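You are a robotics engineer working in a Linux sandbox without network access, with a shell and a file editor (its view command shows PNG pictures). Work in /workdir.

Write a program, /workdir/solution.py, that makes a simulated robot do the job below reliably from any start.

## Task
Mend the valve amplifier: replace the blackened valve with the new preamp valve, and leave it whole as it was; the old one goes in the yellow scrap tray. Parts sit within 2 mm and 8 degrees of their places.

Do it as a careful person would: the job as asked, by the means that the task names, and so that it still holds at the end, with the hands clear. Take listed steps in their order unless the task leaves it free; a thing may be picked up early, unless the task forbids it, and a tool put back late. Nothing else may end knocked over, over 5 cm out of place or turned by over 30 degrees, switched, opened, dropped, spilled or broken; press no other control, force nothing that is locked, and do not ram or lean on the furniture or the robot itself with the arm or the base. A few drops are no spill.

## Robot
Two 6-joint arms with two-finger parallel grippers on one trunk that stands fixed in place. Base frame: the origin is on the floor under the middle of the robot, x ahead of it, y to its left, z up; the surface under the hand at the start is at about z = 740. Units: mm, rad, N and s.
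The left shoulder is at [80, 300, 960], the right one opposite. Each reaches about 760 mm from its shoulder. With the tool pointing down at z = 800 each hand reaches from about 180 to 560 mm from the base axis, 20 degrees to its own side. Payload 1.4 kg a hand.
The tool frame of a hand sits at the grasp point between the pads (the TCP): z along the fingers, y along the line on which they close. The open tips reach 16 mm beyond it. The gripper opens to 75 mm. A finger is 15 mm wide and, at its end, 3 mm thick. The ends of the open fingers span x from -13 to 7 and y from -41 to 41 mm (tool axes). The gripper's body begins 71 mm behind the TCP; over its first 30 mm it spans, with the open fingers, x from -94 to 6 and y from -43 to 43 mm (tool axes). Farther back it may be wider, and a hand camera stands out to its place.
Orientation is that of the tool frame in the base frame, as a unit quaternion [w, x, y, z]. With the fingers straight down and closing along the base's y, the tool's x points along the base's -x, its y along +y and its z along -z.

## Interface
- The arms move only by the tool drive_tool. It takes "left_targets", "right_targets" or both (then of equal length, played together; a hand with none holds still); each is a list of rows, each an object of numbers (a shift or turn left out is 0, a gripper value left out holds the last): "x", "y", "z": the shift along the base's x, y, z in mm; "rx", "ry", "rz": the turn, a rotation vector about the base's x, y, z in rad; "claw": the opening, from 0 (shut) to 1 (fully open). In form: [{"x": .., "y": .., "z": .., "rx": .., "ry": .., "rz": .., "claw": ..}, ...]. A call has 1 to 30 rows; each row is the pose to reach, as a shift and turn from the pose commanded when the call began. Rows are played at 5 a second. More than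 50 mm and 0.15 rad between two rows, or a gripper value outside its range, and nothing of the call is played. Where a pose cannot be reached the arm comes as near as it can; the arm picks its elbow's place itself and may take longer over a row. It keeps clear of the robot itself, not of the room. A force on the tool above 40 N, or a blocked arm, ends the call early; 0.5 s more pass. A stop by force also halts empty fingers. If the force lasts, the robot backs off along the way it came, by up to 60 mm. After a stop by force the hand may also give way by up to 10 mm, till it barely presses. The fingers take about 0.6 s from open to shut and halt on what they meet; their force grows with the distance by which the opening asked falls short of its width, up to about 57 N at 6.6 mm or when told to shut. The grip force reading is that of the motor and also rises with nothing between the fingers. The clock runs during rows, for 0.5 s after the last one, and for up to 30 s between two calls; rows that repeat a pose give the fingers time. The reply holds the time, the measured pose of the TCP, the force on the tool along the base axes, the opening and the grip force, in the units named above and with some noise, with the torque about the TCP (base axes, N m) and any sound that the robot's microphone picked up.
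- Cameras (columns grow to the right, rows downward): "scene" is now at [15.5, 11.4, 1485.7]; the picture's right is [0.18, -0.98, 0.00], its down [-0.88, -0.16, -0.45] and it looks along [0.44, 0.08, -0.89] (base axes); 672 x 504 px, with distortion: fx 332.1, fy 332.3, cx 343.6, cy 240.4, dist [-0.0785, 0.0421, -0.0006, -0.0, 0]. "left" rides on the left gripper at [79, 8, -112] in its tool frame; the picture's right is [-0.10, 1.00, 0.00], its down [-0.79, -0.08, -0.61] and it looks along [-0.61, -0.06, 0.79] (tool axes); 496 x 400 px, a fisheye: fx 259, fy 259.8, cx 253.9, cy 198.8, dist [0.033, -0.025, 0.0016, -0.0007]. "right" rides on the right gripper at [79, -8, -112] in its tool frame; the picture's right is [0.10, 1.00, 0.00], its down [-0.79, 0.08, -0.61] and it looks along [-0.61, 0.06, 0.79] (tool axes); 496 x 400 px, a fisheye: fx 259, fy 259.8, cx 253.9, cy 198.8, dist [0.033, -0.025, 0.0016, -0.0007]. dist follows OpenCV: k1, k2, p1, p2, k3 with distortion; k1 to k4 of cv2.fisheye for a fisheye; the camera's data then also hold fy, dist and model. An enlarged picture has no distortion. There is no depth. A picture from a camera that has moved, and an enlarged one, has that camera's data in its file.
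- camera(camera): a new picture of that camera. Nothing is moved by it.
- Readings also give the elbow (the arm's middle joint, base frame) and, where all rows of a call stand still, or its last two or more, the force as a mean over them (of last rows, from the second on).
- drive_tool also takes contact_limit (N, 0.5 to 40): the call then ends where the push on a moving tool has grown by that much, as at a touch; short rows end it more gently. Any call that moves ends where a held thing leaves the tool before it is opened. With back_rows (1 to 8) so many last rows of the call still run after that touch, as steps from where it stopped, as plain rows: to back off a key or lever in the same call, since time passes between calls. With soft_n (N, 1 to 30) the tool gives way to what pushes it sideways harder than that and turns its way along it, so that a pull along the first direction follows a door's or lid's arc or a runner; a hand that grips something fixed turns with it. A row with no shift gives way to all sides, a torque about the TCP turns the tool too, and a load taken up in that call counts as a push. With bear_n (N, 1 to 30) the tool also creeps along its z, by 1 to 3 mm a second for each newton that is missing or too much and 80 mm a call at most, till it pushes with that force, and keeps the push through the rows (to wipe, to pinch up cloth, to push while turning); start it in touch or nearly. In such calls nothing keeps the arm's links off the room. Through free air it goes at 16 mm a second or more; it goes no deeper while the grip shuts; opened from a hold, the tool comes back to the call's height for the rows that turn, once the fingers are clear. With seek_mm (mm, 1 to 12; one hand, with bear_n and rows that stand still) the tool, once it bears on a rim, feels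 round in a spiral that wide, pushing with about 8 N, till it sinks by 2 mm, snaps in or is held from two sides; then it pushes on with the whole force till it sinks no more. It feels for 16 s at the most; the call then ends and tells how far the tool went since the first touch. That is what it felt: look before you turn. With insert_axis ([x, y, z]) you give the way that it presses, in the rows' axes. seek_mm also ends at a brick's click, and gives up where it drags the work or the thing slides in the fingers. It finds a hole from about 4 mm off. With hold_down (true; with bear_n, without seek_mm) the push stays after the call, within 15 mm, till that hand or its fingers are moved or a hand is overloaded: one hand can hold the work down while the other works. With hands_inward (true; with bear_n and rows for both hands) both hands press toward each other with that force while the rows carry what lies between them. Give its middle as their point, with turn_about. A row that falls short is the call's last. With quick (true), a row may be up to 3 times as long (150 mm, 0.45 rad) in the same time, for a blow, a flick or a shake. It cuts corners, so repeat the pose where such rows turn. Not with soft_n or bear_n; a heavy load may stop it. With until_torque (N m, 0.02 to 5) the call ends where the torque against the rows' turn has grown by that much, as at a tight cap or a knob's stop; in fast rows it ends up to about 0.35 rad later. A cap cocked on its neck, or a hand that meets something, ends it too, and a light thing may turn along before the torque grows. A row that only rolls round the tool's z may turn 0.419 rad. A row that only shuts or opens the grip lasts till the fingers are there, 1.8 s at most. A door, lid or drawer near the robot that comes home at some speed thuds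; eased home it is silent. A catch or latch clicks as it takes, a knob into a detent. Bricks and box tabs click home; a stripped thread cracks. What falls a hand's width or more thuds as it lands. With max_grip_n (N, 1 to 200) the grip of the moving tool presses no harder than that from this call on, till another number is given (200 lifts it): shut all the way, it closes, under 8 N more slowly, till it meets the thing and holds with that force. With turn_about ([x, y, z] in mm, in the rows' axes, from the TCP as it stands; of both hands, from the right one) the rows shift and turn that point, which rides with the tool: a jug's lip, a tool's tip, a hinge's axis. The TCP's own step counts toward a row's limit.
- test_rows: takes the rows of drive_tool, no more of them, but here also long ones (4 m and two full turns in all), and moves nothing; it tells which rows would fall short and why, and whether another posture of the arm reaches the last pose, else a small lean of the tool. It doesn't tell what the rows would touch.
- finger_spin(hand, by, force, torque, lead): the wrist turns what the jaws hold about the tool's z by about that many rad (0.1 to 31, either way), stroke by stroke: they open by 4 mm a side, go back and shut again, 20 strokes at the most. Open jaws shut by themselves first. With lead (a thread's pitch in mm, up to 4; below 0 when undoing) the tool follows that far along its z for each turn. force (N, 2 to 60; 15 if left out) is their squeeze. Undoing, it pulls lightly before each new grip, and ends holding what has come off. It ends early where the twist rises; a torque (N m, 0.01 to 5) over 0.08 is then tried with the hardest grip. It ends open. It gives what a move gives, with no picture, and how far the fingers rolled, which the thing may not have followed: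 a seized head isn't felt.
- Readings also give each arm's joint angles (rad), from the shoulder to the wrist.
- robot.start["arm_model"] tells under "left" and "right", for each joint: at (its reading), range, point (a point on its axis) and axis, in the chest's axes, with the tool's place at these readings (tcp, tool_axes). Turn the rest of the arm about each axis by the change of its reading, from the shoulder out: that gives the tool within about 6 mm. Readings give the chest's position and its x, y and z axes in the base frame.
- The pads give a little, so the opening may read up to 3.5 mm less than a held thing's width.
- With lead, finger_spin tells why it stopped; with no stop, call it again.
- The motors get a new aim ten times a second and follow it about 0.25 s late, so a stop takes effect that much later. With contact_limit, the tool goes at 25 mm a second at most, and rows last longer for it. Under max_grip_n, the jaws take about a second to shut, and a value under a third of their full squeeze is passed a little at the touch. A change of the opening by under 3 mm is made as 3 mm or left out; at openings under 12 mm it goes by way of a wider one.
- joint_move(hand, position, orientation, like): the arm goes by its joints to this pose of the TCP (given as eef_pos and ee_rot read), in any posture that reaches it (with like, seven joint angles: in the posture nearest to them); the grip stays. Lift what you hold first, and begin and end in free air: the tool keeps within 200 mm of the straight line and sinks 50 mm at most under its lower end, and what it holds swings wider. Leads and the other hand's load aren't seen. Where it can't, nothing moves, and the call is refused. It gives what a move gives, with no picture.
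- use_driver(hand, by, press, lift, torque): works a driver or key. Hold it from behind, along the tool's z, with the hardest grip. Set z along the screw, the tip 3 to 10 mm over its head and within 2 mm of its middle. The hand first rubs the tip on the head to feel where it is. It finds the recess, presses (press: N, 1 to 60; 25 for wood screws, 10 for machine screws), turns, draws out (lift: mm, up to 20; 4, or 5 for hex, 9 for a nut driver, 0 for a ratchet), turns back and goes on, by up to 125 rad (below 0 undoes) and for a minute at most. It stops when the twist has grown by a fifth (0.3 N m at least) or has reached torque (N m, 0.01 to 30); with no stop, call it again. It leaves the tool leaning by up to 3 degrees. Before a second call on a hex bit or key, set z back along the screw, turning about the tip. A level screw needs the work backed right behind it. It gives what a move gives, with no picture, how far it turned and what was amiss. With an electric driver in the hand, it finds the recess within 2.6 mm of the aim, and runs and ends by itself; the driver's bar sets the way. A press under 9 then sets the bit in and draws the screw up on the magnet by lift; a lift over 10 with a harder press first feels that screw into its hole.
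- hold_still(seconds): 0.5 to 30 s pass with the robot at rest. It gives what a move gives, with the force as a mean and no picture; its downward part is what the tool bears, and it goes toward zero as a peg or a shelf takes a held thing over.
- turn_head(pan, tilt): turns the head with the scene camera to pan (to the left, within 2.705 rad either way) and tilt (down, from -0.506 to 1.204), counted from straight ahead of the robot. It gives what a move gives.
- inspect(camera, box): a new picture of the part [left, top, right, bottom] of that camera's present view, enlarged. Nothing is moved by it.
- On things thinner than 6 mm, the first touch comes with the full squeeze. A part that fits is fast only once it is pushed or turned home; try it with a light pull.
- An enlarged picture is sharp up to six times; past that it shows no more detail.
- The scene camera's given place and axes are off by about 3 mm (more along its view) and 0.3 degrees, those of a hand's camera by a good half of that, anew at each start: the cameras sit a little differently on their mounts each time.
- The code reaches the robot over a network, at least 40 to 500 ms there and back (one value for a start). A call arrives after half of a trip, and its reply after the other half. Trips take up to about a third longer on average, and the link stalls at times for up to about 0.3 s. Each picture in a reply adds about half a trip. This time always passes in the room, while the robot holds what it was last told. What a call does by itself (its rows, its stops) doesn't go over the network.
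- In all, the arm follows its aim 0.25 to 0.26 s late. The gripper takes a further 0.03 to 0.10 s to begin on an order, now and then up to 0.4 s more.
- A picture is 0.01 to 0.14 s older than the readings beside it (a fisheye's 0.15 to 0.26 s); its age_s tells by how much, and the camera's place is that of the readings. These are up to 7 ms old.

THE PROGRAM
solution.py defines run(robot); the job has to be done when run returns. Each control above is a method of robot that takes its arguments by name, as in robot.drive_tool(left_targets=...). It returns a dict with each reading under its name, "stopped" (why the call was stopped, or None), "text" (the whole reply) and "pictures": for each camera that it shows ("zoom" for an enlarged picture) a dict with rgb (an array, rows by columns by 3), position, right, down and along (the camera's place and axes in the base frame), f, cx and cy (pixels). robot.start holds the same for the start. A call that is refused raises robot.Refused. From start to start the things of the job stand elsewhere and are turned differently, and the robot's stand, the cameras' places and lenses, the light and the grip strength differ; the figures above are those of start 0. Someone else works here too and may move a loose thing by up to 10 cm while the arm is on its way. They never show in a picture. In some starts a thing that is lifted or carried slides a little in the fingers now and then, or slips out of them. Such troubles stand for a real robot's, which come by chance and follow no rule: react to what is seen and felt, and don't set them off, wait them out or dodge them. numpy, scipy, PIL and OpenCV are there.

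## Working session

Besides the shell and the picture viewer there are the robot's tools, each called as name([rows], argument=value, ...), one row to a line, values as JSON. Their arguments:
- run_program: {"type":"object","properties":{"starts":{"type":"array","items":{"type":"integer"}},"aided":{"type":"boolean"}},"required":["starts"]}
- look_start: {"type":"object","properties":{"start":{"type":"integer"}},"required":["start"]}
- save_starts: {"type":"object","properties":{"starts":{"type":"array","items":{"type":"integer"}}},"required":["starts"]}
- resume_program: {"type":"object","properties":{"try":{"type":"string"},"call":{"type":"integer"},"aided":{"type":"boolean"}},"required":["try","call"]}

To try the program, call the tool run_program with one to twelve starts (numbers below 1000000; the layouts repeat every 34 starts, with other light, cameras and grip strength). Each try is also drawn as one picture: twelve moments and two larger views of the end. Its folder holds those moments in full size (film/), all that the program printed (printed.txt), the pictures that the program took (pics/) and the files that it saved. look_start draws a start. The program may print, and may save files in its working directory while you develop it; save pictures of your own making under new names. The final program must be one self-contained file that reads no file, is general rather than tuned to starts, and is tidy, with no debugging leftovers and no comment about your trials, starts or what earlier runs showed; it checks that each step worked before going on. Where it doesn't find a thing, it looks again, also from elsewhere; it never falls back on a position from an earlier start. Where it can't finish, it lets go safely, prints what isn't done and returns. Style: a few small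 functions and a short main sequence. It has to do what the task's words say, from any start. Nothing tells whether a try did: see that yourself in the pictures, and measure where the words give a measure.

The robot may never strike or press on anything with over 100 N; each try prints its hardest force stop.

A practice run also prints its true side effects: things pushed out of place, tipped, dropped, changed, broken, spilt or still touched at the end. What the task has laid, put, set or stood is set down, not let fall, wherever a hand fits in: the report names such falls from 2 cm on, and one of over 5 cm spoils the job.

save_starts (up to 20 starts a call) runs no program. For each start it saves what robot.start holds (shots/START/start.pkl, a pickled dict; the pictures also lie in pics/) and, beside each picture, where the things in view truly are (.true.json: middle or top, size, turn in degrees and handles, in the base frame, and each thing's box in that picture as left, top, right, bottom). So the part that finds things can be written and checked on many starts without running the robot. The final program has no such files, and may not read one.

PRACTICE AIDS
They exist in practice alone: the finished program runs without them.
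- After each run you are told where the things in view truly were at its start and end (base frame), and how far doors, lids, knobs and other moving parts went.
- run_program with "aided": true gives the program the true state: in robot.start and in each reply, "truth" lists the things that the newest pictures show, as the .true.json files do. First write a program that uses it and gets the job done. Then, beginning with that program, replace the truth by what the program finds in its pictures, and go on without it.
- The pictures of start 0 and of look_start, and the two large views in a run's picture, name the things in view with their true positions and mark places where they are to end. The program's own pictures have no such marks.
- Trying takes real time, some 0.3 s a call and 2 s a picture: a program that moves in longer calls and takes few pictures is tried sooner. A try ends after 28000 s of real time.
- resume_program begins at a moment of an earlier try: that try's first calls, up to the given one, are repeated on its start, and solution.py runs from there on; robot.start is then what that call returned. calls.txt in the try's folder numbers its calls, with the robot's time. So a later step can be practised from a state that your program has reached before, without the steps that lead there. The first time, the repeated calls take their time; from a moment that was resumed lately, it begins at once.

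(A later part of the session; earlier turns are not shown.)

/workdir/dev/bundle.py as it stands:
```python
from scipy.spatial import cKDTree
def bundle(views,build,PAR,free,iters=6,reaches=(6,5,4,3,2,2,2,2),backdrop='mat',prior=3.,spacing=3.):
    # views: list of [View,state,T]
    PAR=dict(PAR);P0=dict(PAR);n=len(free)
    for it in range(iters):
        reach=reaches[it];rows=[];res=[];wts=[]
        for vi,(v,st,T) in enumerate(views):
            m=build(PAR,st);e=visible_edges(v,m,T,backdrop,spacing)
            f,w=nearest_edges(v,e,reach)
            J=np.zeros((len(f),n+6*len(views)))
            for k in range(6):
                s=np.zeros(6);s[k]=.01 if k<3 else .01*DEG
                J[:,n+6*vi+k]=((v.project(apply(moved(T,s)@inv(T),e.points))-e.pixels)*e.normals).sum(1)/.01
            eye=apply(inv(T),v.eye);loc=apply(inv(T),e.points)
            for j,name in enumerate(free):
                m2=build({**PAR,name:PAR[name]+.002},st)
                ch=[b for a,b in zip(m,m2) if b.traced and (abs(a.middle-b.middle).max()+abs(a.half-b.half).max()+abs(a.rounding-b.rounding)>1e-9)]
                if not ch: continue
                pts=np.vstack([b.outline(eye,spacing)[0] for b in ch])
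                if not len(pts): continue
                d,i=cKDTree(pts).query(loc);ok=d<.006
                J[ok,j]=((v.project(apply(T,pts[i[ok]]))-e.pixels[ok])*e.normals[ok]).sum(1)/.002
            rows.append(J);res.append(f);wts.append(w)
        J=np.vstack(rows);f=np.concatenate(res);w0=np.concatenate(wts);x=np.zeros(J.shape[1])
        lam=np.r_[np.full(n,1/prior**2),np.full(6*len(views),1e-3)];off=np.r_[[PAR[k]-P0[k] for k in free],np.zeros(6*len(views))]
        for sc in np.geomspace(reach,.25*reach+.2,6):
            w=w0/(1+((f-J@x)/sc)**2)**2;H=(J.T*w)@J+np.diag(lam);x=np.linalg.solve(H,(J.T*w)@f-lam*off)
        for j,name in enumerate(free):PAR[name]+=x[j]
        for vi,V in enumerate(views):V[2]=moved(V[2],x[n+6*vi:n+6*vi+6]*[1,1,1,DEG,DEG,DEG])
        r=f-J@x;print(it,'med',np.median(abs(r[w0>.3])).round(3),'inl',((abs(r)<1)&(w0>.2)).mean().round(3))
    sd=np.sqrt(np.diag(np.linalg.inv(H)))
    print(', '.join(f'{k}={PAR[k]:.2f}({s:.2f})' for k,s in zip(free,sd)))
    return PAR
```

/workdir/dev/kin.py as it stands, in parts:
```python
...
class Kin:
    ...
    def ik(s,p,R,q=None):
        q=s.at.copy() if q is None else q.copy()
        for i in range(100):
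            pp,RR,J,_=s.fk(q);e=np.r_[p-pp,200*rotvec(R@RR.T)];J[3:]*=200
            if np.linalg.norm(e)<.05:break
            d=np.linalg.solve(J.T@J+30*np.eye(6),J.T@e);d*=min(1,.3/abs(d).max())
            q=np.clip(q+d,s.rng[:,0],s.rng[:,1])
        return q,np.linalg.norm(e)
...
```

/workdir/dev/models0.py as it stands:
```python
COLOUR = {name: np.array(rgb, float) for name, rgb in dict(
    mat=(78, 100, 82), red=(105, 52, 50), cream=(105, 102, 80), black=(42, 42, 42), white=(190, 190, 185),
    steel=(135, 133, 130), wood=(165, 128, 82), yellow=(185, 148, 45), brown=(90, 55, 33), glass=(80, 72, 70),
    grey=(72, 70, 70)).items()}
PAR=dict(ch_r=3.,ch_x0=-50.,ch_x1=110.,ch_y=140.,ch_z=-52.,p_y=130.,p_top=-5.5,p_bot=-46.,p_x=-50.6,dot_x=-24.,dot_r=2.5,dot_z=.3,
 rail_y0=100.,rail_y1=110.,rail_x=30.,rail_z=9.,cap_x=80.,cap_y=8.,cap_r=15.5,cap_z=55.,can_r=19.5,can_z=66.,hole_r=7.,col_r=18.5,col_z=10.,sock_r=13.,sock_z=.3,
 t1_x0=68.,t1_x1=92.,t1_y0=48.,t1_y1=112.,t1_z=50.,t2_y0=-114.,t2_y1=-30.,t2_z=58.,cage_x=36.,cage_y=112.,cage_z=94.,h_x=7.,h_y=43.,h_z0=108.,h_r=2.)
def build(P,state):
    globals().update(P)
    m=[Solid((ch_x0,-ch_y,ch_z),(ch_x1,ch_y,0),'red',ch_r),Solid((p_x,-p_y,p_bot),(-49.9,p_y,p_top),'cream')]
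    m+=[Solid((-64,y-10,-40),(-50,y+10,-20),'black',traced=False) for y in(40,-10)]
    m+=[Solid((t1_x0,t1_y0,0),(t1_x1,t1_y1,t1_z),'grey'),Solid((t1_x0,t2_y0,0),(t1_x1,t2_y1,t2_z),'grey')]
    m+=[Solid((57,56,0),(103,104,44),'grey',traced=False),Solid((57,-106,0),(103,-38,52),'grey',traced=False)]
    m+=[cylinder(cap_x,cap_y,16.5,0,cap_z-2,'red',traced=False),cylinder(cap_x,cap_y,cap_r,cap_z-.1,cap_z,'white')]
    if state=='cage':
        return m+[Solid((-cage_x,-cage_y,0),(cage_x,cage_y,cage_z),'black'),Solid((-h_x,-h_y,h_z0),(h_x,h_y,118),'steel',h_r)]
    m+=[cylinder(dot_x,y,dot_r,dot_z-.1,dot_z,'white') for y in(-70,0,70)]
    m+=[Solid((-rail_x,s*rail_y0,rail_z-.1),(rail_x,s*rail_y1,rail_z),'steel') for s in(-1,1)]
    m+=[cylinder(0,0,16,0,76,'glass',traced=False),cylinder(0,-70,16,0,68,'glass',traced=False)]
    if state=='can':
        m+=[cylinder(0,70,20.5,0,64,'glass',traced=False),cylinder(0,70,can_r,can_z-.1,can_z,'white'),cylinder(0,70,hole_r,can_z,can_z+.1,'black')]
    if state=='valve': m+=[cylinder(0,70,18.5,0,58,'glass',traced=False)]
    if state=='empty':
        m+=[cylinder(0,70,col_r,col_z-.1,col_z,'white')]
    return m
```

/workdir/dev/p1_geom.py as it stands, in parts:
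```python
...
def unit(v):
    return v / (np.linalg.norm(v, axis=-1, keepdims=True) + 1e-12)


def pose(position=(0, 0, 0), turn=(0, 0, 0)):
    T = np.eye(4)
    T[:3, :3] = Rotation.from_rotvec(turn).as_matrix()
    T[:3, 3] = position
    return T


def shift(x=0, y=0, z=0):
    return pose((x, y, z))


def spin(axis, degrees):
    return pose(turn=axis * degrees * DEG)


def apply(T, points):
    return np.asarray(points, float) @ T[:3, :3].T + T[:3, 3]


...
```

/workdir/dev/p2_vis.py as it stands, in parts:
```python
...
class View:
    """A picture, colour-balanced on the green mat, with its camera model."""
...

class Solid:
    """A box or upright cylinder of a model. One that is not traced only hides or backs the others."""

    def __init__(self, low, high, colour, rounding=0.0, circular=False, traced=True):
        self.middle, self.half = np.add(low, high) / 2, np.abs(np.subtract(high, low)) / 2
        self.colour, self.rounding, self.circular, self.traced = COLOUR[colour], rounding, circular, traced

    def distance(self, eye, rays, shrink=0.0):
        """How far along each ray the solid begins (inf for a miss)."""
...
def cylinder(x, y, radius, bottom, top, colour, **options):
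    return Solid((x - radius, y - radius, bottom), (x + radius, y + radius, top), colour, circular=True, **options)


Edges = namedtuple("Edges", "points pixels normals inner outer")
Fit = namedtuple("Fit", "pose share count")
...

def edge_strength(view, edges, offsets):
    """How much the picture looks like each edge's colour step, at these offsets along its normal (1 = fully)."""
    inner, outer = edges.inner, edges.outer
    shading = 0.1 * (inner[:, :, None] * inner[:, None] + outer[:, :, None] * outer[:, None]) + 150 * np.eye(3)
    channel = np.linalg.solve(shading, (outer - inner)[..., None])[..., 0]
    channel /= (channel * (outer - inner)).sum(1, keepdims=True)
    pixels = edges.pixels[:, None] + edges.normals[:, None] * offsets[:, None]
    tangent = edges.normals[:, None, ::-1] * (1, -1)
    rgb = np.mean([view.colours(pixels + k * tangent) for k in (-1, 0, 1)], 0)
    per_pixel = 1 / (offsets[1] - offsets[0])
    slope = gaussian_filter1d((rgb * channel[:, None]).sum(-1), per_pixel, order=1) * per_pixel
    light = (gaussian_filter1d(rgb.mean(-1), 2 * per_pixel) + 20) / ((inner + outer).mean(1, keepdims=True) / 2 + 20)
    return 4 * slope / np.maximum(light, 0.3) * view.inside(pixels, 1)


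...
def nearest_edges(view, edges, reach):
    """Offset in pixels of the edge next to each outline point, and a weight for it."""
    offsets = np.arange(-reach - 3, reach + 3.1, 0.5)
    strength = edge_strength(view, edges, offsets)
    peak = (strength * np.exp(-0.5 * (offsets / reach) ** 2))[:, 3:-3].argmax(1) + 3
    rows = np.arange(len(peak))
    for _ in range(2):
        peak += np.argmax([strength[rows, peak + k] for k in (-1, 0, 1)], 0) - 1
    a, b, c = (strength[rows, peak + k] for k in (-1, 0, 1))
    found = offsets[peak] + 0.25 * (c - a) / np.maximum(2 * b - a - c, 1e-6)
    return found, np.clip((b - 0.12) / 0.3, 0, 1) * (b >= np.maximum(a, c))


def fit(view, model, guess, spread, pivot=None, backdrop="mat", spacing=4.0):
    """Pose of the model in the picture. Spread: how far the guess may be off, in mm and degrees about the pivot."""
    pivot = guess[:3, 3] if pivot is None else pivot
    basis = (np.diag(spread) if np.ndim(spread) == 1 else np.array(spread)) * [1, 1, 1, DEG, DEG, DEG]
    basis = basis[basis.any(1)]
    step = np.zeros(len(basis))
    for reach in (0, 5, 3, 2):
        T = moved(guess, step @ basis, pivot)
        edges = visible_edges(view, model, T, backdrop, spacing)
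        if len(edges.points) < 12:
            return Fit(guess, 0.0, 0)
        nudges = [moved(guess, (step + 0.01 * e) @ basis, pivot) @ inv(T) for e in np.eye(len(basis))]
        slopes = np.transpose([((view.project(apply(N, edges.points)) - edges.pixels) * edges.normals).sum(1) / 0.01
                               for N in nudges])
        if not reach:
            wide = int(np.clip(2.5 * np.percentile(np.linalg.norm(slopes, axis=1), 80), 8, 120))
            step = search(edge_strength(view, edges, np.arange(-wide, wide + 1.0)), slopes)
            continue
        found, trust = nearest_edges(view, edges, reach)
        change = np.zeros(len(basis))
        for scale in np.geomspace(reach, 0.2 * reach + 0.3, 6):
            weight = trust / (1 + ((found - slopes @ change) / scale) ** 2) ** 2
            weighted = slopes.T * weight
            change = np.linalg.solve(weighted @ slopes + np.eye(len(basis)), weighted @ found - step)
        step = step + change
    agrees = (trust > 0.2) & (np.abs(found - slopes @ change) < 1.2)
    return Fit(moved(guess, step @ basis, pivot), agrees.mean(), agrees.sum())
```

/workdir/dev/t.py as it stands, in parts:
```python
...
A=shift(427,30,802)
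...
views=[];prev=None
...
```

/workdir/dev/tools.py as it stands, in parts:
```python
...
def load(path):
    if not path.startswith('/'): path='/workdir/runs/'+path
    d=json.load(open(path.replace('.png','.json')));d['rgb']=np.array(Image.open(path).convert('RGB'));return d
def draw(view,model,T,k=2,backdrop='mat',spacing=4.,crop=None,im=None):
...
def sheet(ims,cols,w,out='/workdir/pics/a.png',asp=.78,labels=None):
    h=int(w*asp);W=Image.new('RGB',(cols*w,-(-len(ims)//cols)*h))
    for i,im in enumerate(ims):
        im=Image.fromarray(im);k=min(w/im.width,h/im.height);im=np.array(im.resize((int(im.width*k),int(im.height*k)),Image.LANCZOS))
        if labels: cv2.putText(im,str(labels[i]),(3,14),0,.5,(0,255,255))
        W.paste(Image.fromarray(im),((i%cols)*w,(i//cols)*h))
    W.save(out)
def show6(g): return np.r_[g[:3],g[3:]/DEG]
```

View /workdir/pics/a.png

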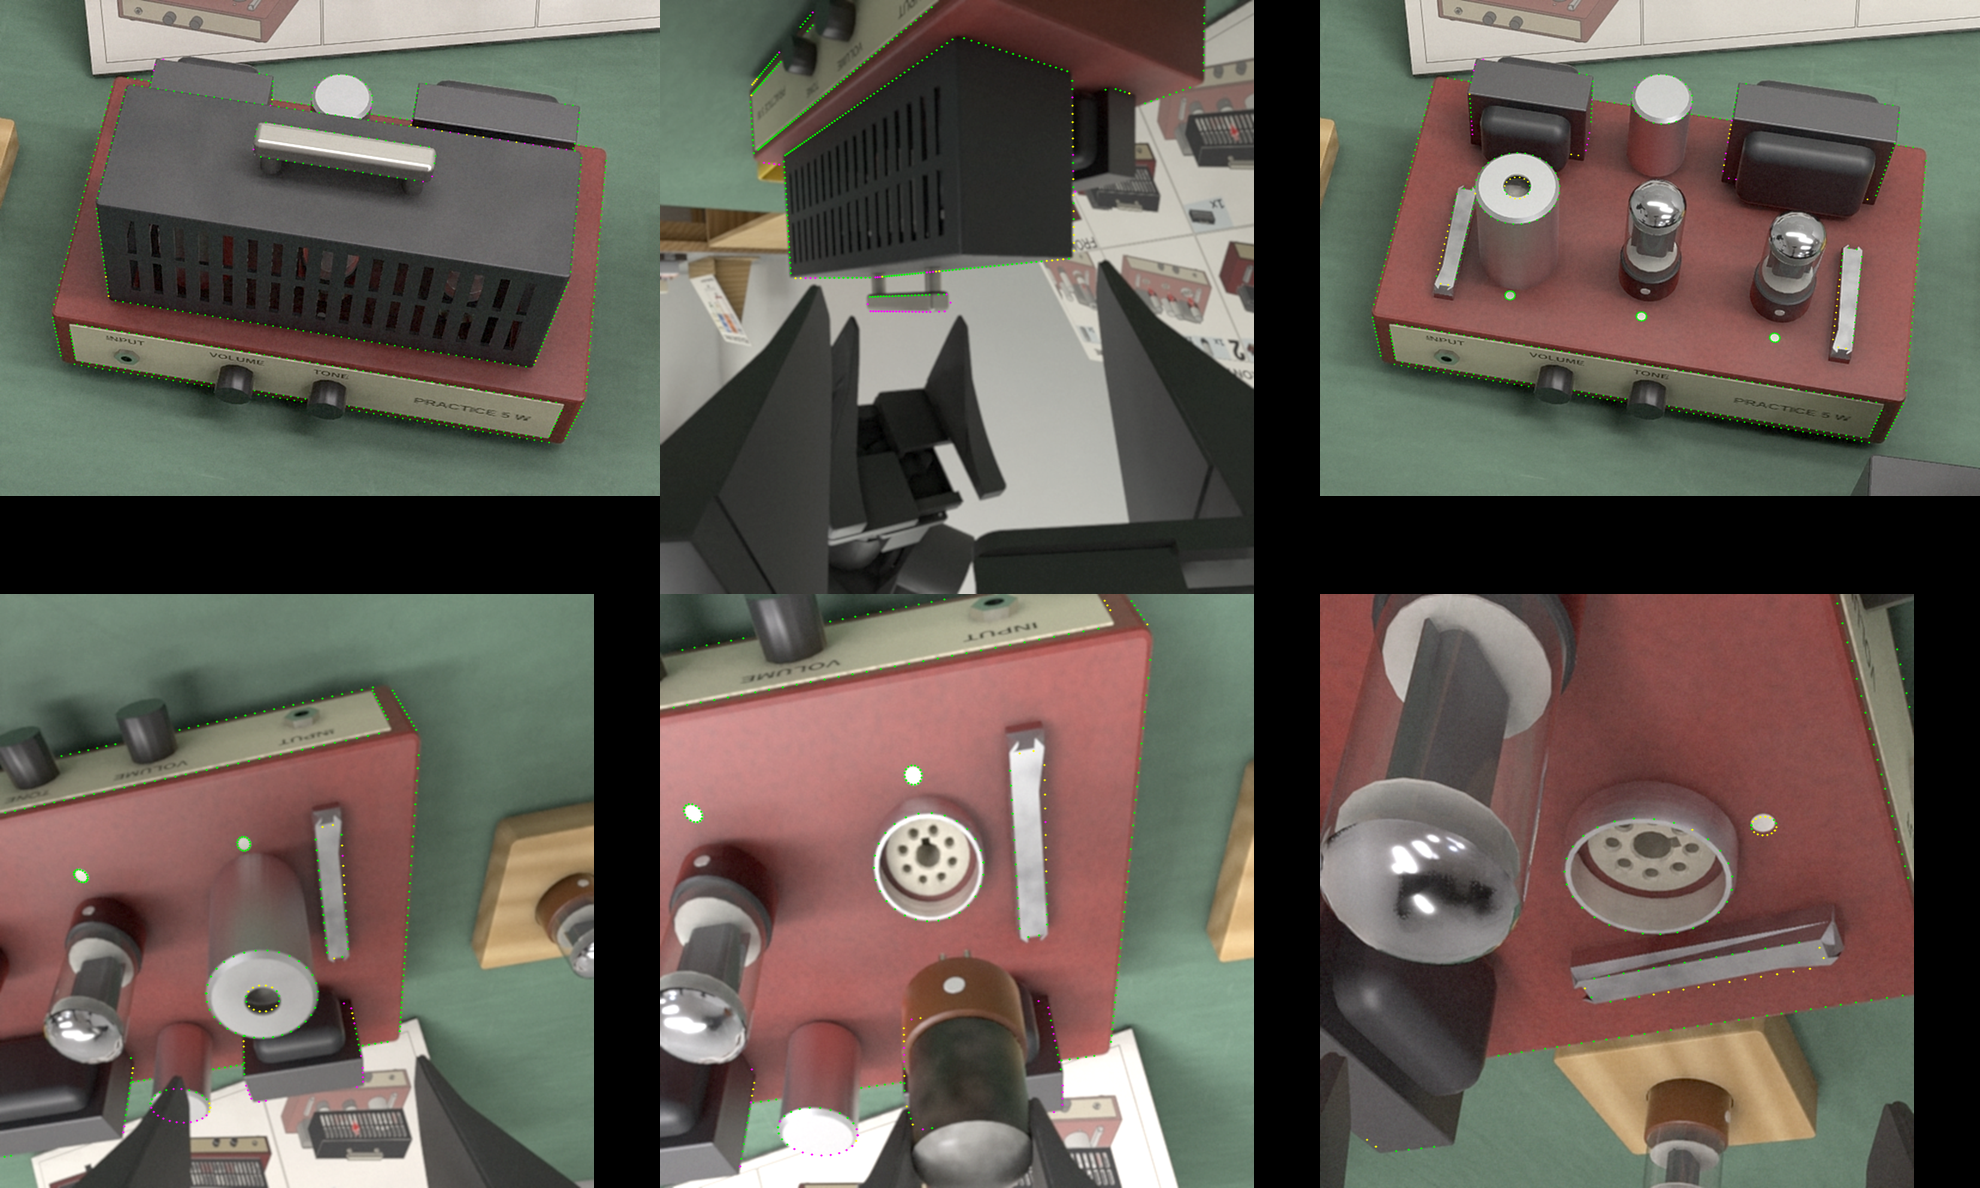

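```bash
cd /workdir; python3 - <<'E'
s=open('dev/bundle.py').read()
s=s.replace("prior=3.,spacing=3.):","prior=3.,spacing=3.,extra=None):")
s=s.replace("        J=np.vstack(rows)","""        if extra:
            for a,b,sig in extra:
                # pose of view a equals pose of view b (index) or a fixed pose
                g=show6(gap(views[a][2],views[b][2] if isinstance(b,int) else b));Jx=np.zeros((6,n+6*len(views)))
                Jx[:,n+6*a:n+6*a+6]=np.eye(6)
                if isinstance(b,int):Jx[:,n+6*b:n+6*b+6]=-np.eye(6)
                ex.append((Jx/np.array(sig)[:,None],g/sig))
        Je=np.vstack([e[0] for e in ex]) if ex else np.zeros((1,n+6*len(views)));fe=np.concatenate([e[1] for e in ex]) if ex else np.zeros(1)
        J=np.vstack(rows)""").replace("rows=[];res=[]","ex=[];rows=[];res=[]").replace("+np.diag(lam);x=np.linalg.solve(H,(J.T*w)@f-lam*off)","+np.diag(lam)+Je.T@Je;x=np.linalg.solve(H,(J.T*w)@f-lam*off+Je.T@fe)")
s=s.replace("r=f-J@x;print(","r=f-J@x\n        if it==iters-1:print(")
open('dev/bundle.py','w').write(s)
s=open('dev/models0.py').read()
s=s.replace("(rail_x,s*rail_y1,rail_z),'steel')","(rail_x,s*rail_y1,rail_z),'steel',traced=False)").replace("cylinder(0,70,hole_r,can_z,can_z+.1,'black')","cylinder(0,70,hole_r,hole_z,hole_z+.1,'black')").replace("hole_r=7.,","hole_r=7.,hole_z=66.,")
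s=s.replace("can_r,can_z-.1,can_z","can_r,can_z-2.,can_z").replace("20.5,0,64,","20.4,0,62,")
open('dev/models0.py','w').write(s)
s=open('dev/t.py').read()
s=s[:s.index('free=')]+'''
free=[k for k in PAR if k not in('rail_x','sock_r','sock_z','dot_z','rail_y0','rail_y1','rail_z')]
extra=[]
for i,(v,st,T) in enumerate(views):
    for j in range(i):
        if np.linalg.norm(views[j][0].eye-v.eye)<.5 and (v.eye[2]>1300 or j==i-1): extra.append((i,j,[.03]*3+[.01]*3));break
extra.append((0,A,[10,10,10,.03,.03,.03]))
import copy
for g in(1,1.5,2.2):
    vs=copy.deepcopy(views)
    for V in vs:V[0].rgb=(100*(V[0].rgb/100)**g).astype(np.float32)
    C0=dict(COLOUR)
    for k in C0:COLOUR[k]=100*(C0[k]/100)**g
    P=bundle(vs,build,PAR,free,8,extra=extra)
    COLOUR.update(C0)
    print(show6(gap(A,vs[0][2])))
    if g==1:pickle.dump((P,[V[2] for V in vs]),open('/workdir/dev/b.pkl','wb'))
'''
open('dev/t.py','w').write(s)
E
cd dev; python3 t.py
```

```text
7 med 0.258 inl 0.79
ch_r=3.02(0.34), ch_x0=-49.23(0.12), ch_x1=110.66(0.22), ch_y=140.18(0.11), ch_z=-57.28(0.18), p_y=129.78(0.09), p_top=-6.44(0.10), p_bot=-45.74(0.20), p_x=-51.76(0.09), dot_x=-25.57(0.05), dot_r=2.62(0.02), cap_x=77.85(0.18), cap_y=7.96(0.08), cap_r=16.06(0.06), cap_z=49.95(0.20), can_r=20.80(0.05), can_z=64.00(0.13), hole_r=6.47(0.07), hole_z=64.62(0.16), col_r=18.35(0.04), col_z=8.68(0.10), t1_x0=69.17(0.28), t1_x1=89.09(0.17), t1_y0=46.28(0.09), t1_y1=109.51(0.12), t1_z=46.20(0.17), t2_y0=-113.84(0.11), t2_y1=-30.31(0.10), t2_z=58.34(0.20), cage_x=35.51(0.06), cage_y=111.76(0.07), cage_z=91.31(0.14), h_x=5.94(0.09), h_y=41.07(0.20), h_z0=107.69(0.21), h_r=-2.77(0.45)
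[ 3.99  0.39  0.4   0.01 -0.05  0.06]
7 med 0.24 inl 0.802
ch_r=2.57(0.33), ch_x0=-49.03(0.13), ch_x1=110.58(0.21), ch_y=140.07(0.11), ch_z=-56.72(0.18), p_y=129.69(0.09), p_top=-6.10(0.10), p_bot=-45.49(0.20), p_x=-51.64(0.09), dot_x=-25.41(0.06), dot_r=2.57(0.02), cap_x=77.96(0.18), cap_y=7.96(0.08), cap_r=16.05(0.06), cap_z=50.06(0.19), can_r=20.73(0.04), can_z=64.35(0.13), hole_r=6.54(0.07), hole_z=65.07(0.15), col_r=18.29(0.04), col_z=8.86(0.10), t1_x0=67.06(0.18), t1_x1=89.35(0.17), t1_y0=46.26(0.08), t1_y1=109.64(0.11), t1_z=46.15(0.17), t2_y0=-113.90(0.10), t2_y1=-30.35(0.11), t2_z=58.20(0.20), cage_x=35.54(0.06), cage_y=111.75(0.07), cage_z=91.55(0.14), h_x=5.99(0.09), h_y=41.06(0.21), h_z0=107.98(0.21), h_r=-2.64(0.45)
[ 3.73  0.37  0.52  0.01 -0.05  0.06]
7 med 0.226 inl 0.806
ch_r=1.77(0.32), ch_x0=-48.65(0.13), ch_x1=110.37(0.20), ch_y=139.84(0.10), ch_z=-56.07(0.19), p_y=129.60(0.08), p_top=-5.58(0.10), p_bot=-45.32(0.20), p_x=-51.32(0.09), dot_x=-25.12(0.05), dot_r=2.42(0.02), cap_x=78.08(0.18), cap_y=7.94(0.08), cap_r=16.02(0.06), cap_z=50.25(0.19), can_r=20.62(0.04), can_z=64.87(0.12), hole_r=6.63(0.06), hole_z=65.67(0.15), col_r=18.08(0.04), col_z=9.05(0.09), t1_x0=66.88(0.14), t1_x1=89.59(0.16), t1_y0=46.18(0.07), t1_y1=109.82(0.08), t1_z=45.96(0.16), t2_y0=-113.85(0.09), t2_y1=-30.30(0.09), t2_z=58.15(0.19), cage_x=35.43(0.06), cage_y=111.64(0.07), cage_z=92.00(0.14), h_x=6.69(0.08), h_y=41.82(0.19), h_z0=108.78(0.22), h_r=2.50(0.38)
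[ 3.22  0.34  0.89  0.01 -0.05  0.06]
```

```bash
cd /workdir; python3 - <<'E'
s=open('dev/p2_vis.py').read()
s=s.replace("def edge_strength(view, edges, offsets):","def edge_strength(view, edges, offsets, span):")
s=s.replace("gaussian_filter1d(rgb.mean(-1), 2 * per_pixel)","gaussian_filter1d(rgb.mean(-1), span * per_pixel)")
s=s.replace("strength = edge_strength(view, edges, offsets)","strength = edge_strength(view, edges, offsets, 20)")
s=s.replace("np.arange(-wide, wide + 1.0))","np.arange(-wide, wide + 1.0), 3)")
open('dev/p2_vis.py','w').write(s)
E
cd dev; python3 t.py
```

```text
7 med 0.237 inl 0.797
ch_r=2.73(0.33), ch_x0=-49.15(0.12), ch_x1=110.58(0.21), ch_y=140.07(0.11), ch_z=-56.78(0.18), p_y=129.57(0.08), p_top=-6.43(0.10), p_bot=-45.26(0.20), p_x=-51.76(0.09), dot_x=-25.50(0.05), dot_r=2.47(0.02), cap_x=77.82(0.18), cap_y=7.96(0.08), cap_r=15.92(0.06), cap_z=50.07(0.20), can_r=20.62(0.05), can_z=64.23(0.13), hole_r=6.75(0.06), hole_z=65.11(0.15), col_r=18.21(0.04), col_z=8.77(0.10), t1_x0=67.55(0.23), t1_x1=89.27(0.16), t1_y0=46.21(0.08), t1_y1=109.66(0.12), t1_z=46.08(0.17), t2_y0=-113.98(0.11), t2_y1=-30.21(0.09), t2_z=58.17(0.20), cage_x=35.55(0.06), cage_y=111.79(0.07), cage_z=91.36(0.13), h_x=5.87(0.08), h_y=40.86(0.19), h_z0=107.72(0.21), h_r=-2.64(0.45)
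[ 3.73  0.36  0.68  0.01 -0.05  0.06]
7 med 0.226 inl 0.818
ch_r=2.37(0.32), ch_x0=-48.96(0.12), ch_x1=110.63(0.21), ch_y=139.94(0.10), ch_z=-56.07(0.18), p_y=129.47(0.08), p_top=-5.92(0.10), p_bot=-45.04(0.20), p_x=-51.48(0.09), dot_x=-25.19(0.05), dot_r=2.37(0.02), cap_x=78.03(0.18), cap_y=7.97(0.08), cap_r=15.87(0.06), cap_z=50.18(0.19), can_r=20.41(0.05), can_z=64.66(0.12), hole_r=6.84(0.05), hole_z=65.66(0.13), col_r=18.04(0.04), col_z=9.04(0.09), t1_x0=66.42(0.18), t1_x1=89.63(0.17), t1_y0=46.14(0.08), t1_y1=109.96(0.10), t1_z=45.80(0.16), t2_y0=-113.99(0.10), t2_y1=-30.18(0.10), t2_z=58.05(0.19), cage_x=35.47(0.06), cage_y=111.75(0.07), cage_z=91.86(0.13), h_x=6.39(0.08), h_y=41.64(0.25), h_z0=105.46(0.28), h_r=2.37(0.36)
[ 3.31  0.33  0.86  0.01 -0.05  0.06]
7 med 0.212 inl 0.799
ch_r=2.00(0.32), ch_x0=-48.91(0.13), ch_x1=110.55(0.20), ch_y=139.74(0.10), ch_z=-55.21(0.19), p_y=129.46(0.08), p_top=-5.62(0.10), p_bot=-45.26(0.20), p_x=-50.99(0.09), dot_x=-24.97(0.05), dot_r=2.21(0.02), cap_x=78.24(0.18), cap_y=7.90(0.09), cap_r=15.71(0.06), cap_z=50.09(0.18), can_r=20.09(0.05), can_z=64.73(0.11), hole_r=6.88(0.05), hole_z=65.98(0.13), col_r=17.88(0.03), col_z=9.15(0.09), t1_x0=66.50(0.17), t1_x1=89.85(0.16), t1_y0=46.07(0.07), t1_y1=109.99(0.09), t1_z=45.73(0.15), t2_y0=-113.89(0.09), t2_y1=-30.08(0.09), t2_z=57.94(0.19), cage_x=35.42(0.06), cage_y=111.65(0.07), cage_z=92.15(0.13), h_x=6.29(0.08), h_y=40.66(0.24), h_z0=105.87(0.29), h_r=1.98(0.37)
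[ 2.87  0.29  1.28 -0.   -0.06  0.07]
```

```bash
cd /workdir; cat > dev/t2.py <<'E'
exec(open('/workdir/dev/t.py').read().split('views=[]')[0])
from kin import Kin
P,Ts=pickle.load(open('/workdir/dev/b.pkl','rb'))
st=pickle.load(open('/workdir/shots/0/start.pkl','rb'))
def camT(d):
    T=np.eye(4);T[:3,:3]=Rotation.from_matrix(np.transpose([d[k] for k in('right','down','along')])).as_matrix();T[:3,3]=d['position'];return T
for h in('left','right'):
    K=Kin(st,h);T0=np.eye(4);T0[:3,:3]=K.R;T0[:3,3]=K.p
    HE=inv(T0)@camT(st['pictures'][h]);print(HE)
    for (f,_),T in zip(L,Ts):
        if h not in f:continue
        Tr=camT(load(f))@inv(HE);Tt=A@inv(T)@Tr
        q,_=K.ik(Tr[:3,3],Tr[:3,:3]);q2,_=K.ik(Tt[:3,3],Tt[:3,:3],q)
        print(f[-13:],'q',q,'dq deg',(q2-q)/DEG,'gap',show6(gap(Tr,Tt)))
E
cd dev; python3 t2.py
```

```text
[[  -0.1    -0.79   -0.61   78.67]
 [   1.     -0.08   -0.06    6.11]
 [  -0.     -0.61    0.79 -112.05]
 [   0.      0.      0.      1.  ]]
/017_left.png q [-0.07 -0.44  2.64  0.17  0.8  -0.6 ] dq deg [-0.63  4.78 -1.15  0.27 -1.43 -2.05] gap [  2.31   0.6  -12.21  -0.25   2.44  -1.41]
/027_left.png q [0.54 0.37 1.6  0.81 1.78 0.48] dq deg [-1.25  2.21 -1.85  2.95 -0.66 -2.81] gap [-0.67 10.78 -7.96  2.21  3.21 -1.57]
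/031_left.png q [0.54 0.4  1.72 0.65 1.78 0.48] dq deg [-1.34  1.8  -1.28  2.32 -0.51 -2.91] gap [-0.42 11.95 -7.79  2.14  2.72 -1.51]
/061_left.png q [0.54 0.44 1.76 0.57 1.79 0.5 ] dq deg [-1.28  2.27 -2.32  3.27 -0.48 -2.77] gap [ 0.22 11.08 -7.02  2.31  3.06 -1.44]
/075_left.png q [0.54 0.38 1.54 0.85 1.78 0.49] dq deg [-1.28  2.66 -2.24  3.27 -0.7  -2.61] gap [-0.31 10.65 -9.51  2.27  3.53 -1.36]
/117_left.png q [ 0.49  0.22  1.82  0.71  1.41 -0.34] dq deg [-0.93  2.48 -1.84  3.34 -0.27 -2.37] gap [-1.41  8.62 -8.7   2.18  2.9  -1.35]
[[   0.1    -0.79   -0.61   78.09]
 [   1.      0.08    0.06   -9.19]
 [  -0.     -0.61    0.79 -112.3 ]
 [   0.      0.      0.      1.  ]]
007_right.png q [ 0.58  0.52  1.27  0.86  0.93 -0.83] dq deg [ 1.06 -0.74  1.42 -1.77  1.84 -2.57] gap [ 0.49  3.94 -1.56 -0.74 -3.6   2.  ]
087_right.png q [ 0.69  0.2   1.8   0.63  1.48 -0.16] dq deg [ 1.5  -0.88  1.01 -0.83  2.39 -2.4 ] gap [-1.83  0.66  1.06 -1.91 -2.78  2.41]
091_right.png q [ 0.78  0.54  1.47  0.62  1.44 -0.22] dq deg [ 1.02 -0.27  0.41 -0.42  2.42 -2.68] gap [ 0.66  0.05  0.27 -2.02 -2.82  2.13]
096_right.png q [0.92 0.33 1.58 0.95 1.9  0.86] dq deg [ 1.63  0.03  0.48 -0.56  2.33 -1.89] gap [-3.21  1.6  -1.23 -2.11 -1.83  2.7 ]
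101_right.png q [ 0.39  0.42  1.56  0.89  1.12 -1.03] dq deg [ 0.65 -1.27  1.77 -1.81  1.23 -2.74] gap [ 1.15  0.78  0.53 -0.78 -3.    2.7 ]
```

```bash
cd /workdir; python3 - <<'E'
s=open('dev/p2_vis.py').read()
i=s.index('class Solid:');j=s.index('Edges = namedtuple')
s=s[:i]+'''class Solid(namedtuple("Solid", "frame half colour circular rounding traced")):
    """A box or cylinder of a model. One that is not traced only hides or backs the others."""

    def distance(self, eye, rays, shrink):
        """How far along each ray the solid begins (inf for a miss)."""
        eye, rays = apply(inv(self.frame), eye), rays @ self.frame[:3, :3]
        half = np.maximum(self.half - shrink, 0.01)
        with np.errstate(all="ignore"):
            a, b = (-half - eye) / rays, (half - eye) / rays
            near, far = np.minimum(a, b).max(-1), np.maximum(a, b).min(-1)
            if self.circular:
                flat = (rays[:, :2] ** 2).sum(-1)
                mid = -rays[:, :2] @ eye[:2] / flat
                chord = np.sqrt(mid ** 2 - (eye[:2] @ eye[:2] - half[0] ** 2) / flat)
                near, far = np.maximum(near, mid - chord), np.minimum(far, mid + chord)
            return np.where((near <= far) & (near > 0), near, np.inf)

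    def outline(self, eye, spacing):
        """Points of the outline as seen from the eye, with the directions along it and out of it."""
        half, turn = np.maximum(self.half - self.rounding, 0.01), self.frame[:3, :3]

        def line(middle, axis, reach):
            count = int(2 * reach / spacing)
            return middle + np.outer((np.arange(count) - (count - 1) / 2) * spacing, axis), np.tile(axis, (count, 1))

        if self.circular:
            angles = np.linspace(0, 2 * np.pi, max(16, int(2 * np.pi * self.half[0] / spacing)), endpoint=False)
            radial = np.stack([np.cos(angles), np.sin(angles), 0 * angles], -1)
            lines = [(half[0] * radial + end * half[2] * Z, np.cross(Z, radial)) for end in (-1, 1)]
            toward = apply(inv(self.frame), eye) * (1, 1, 0)
            angle = np.arccos(half[0] / max(half[0], np.linalg.norm(toward)))
            lines += [line(apply(pose(turn=side * angle * Z), unit(toward) * half[0]), Z, half[2]) for side in (-1, 1)]
        else:
            lines = [line((a * u + b * v) * half, w, w @ half - 1)
                     for u, v, w in ((X, Y, Z), (Y, Z, X), (Z, X, Y)) for a in (-1, 1) for b in (-1, 1)]
        spokes, along = (np.vstack(part) @ turn.T for part in zip(*lines))
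        points = spokes + self.frame[:3, 3]
        out = unit(np.cross(along, points - eye))
        out *= np.sign((out * spokes).sum(-1))[:, None]
        keep = np.isinf(self.distance(eye, unit(points + 0.005 * out - eye), self.rounding))
        return (points + self.rounding * out)[keep], along[keep], out[keep]


def box(xs, ys, zs, colour, rounding=0.0, traced=True, circular=False):
    spans = np.array([xs, ys, zs], float)
    return Solid(pose(spans.mean(1)), np.ptp(spans, axis=1) / 2, COLOUR[colour], circular, rounding, traced)


def cylinder(x, y, radius, zs, colour, **options):
    return box((x - radius, x + radius), (y - radius, y + radius), zs, colour, circular=True, **options)


def placed(model, T, **changes):
    return [solid._replace(frame=T @ solid.frame, **changes) for solid in model]


'''+s[j:]
open('dev/p2_vis.py','w').write(s)
s=open('dev/bundle.py').read()
s=s.replace("abs(a.middle-b.middle)","abs(a.frame-b.frame)")
open('dev/bundle.py','w').write(s)
E
cat > dev/p3_models.py <<'E'


# ---------------------------------------------------------------- the things of the job
# Each model has its origin in the middle of its foot, x away from its front, z up. The amplifier's origin is on
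# its deck under the middle valve; a valve's is under its base, where the pins begin.

COLOUR = {name: np.array(rgb, float) for name, rgb in dict(
    mat=(78, 100, 82), red=(112, 58, 56), cream=(105, 102, 80), black=(42, 42, 42), grey=(66, 64, 64),
    steel=(135, 133, 130), white=(185, 185, 180), wood=(165, 128, 82), yellow=(185, 148, 45), brown=(88, 56, 36),
    glass=(80, 74, 72)).items()}

CHASSIS = [box((-49.5, 110), (-140, 140), (-56, 0), "red", rounding=2.5),
           box((-51.5, -49.5), (-129.5, 129.5), (-45.2, -6), "cream"),
           *(box((-64, -50), (y - 10, y + 10), (-40, -20), "black", traced=False) for y in (-10, 40)),
           box((66.5, 89.5), (46, 110), (0, 46), "grey"), box((57, 99), (55, 103), (0, 42), "grey", traced=False),
           box((66.5, 89.5), (-114, -30), (0, 58), "grey"), box((57, 99), (-106, -38), (0, 54), "grey", traced=False),
           cylinder(78, 8, 16, (0, 48), "red", traced=False), cylinder(78, 8, 16, (49.9, 50), "white")]
DECK = [*(cylinder(-25.3, y, 2.5, (0.2, 0.3), "white") for y in (-70, 0, 70)),
        *(box((-33, 33), (y - 6, y + 6), (0, 11), "steel", traced=False) for y in (-104, 104)),
        cylinder(0, 0, 16, (0, 76), "glass", traced=False), cylinder(0, -70, 16, (0, 68), "glass", traced=False)]
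COLLAR = [cylinder(0, 70, 18.1, (8.9, 9), "white")]
CAGE = [box((-35.5, 35.5), (-111.8, 111.8), (0, 92), "black"), box((-7, 7), (-42, 42), (108, 118), "steel", rounding=2.5)]
CAN = [cylinder(0, 0, 20.4, (0, 62), "glass", traced=False), cylinder(0, 0, 20.5, (62.5, 64.5), "white"),
       cylinder(0, 0, 6.8, (65.4, 65.5), "black")]
STAND = [box((-40, 40), (-40, 40), (0, 24), "wood", rounding=3)]
TRAY = [box((-55, 55), (-75, 75), (0, 30), "yellow", rounding=8)]
E
cat > dev/t.py <<'E'
for f in('p1_geom','p2_vis','p3_models','tools','bundle'):exec(open(f'/workdir/dev/{f}.py').read())
def build(P,st):
    globals().update(P)
    m=[cylinder(0,0,b_r,(0,b_z),'brown',rounding=b_ro),cylinder(0,0,g_r,(b_z,g_z),'black',rounding=0),*placed([cylinder(0,0,d_r,(d_x-.1,d_x),'white')],shift(z=d_z)@spin(Y,-90))]
    return m
PAR=dict(b_r=15.5,b_z=22,b_ro=1.,g_r=14,g_z=52,d_r=2.5,d_x=15.7,d_z=11)
st=pickle.load(open('/workdir/shots/0/start.pkl','rb'))
def camT(d):
    T=np.eye(4);T[:3,:3]=Rotation.from_matrix(np.transpose([d[k] for k in('right','down','along')])).as_matrix();T[:3,3]=d['position'];return T
ims=[];views=[]
gl=View(load('005_start0/pics/071_left.png')).gain;gr=View(load('006_start0/pics/107_right.png')).gain
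for f,bg,g in(('005_start0/pics/072_zoom.png','red',gl),('005_start0/pics/076_zoom.png','red',gl),('006_start0/pics/114_zoom.png','red',gl),('006_start0/pics/126_zoom.png','wood',gl),('006_start0/pics/108_zoom.png','white',gr)):
    d=load(f);v=View(d,g)
    if bg=='white': G=shift(310,140,855)
    else:
        HE=np.eye(4);HE[:3,:3]=Rotation.from_matrix([[-.1,-.79,-.61],[1,-.08,-.06],[0,-.61,.79]]).as_matrix();HE[:3,3]=[79,8,-112]
        G=camT(d)@inv(HE)@inv(shift(0,0,53)@spin(Y,-28)@spin(Y,180))
    r=fit(v,build(PAR,0),G,[4,4,5,3,3,3] if bg!='white' else [8,8,8,4,4,4],backdrop=bg,spacing=2)
    print(f,show6(gap(G,r.pose)),r.share,r.count);ims.append(draw(v,build(PAR,0),r.pose,backdrop=bg,spacing=2,crop=40))
sheet(ims,5,390,asp=1.6)
E
cd dev; python3 t.py
```

```text
005_start0/pics/072_zoom.png [  4.49  -0.68   3.51  -3.5  -10.06   1.57] 0.46923076923076923 61
005_start0/pics/076_zoom.png [ 6.25 -0.85  1.33 -2.92 -9.78  1.35] 0.5151515151515151 68
006_start0/pics/114_zoom.png [  5.08   0.44   2.73  -0.81 -10.6    3.03] 0.5625 63
006_start0/pics/126_zoom.png [  5.21  -0.39   2.96  -2.33 -11.21  -0.2 ] 0.5263157894736842 60
006_start0/pics/108_zoom.png [-1.26 -3.17  8.51  1.59  4.34  0.  ] 0.6166666666666667 74
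```

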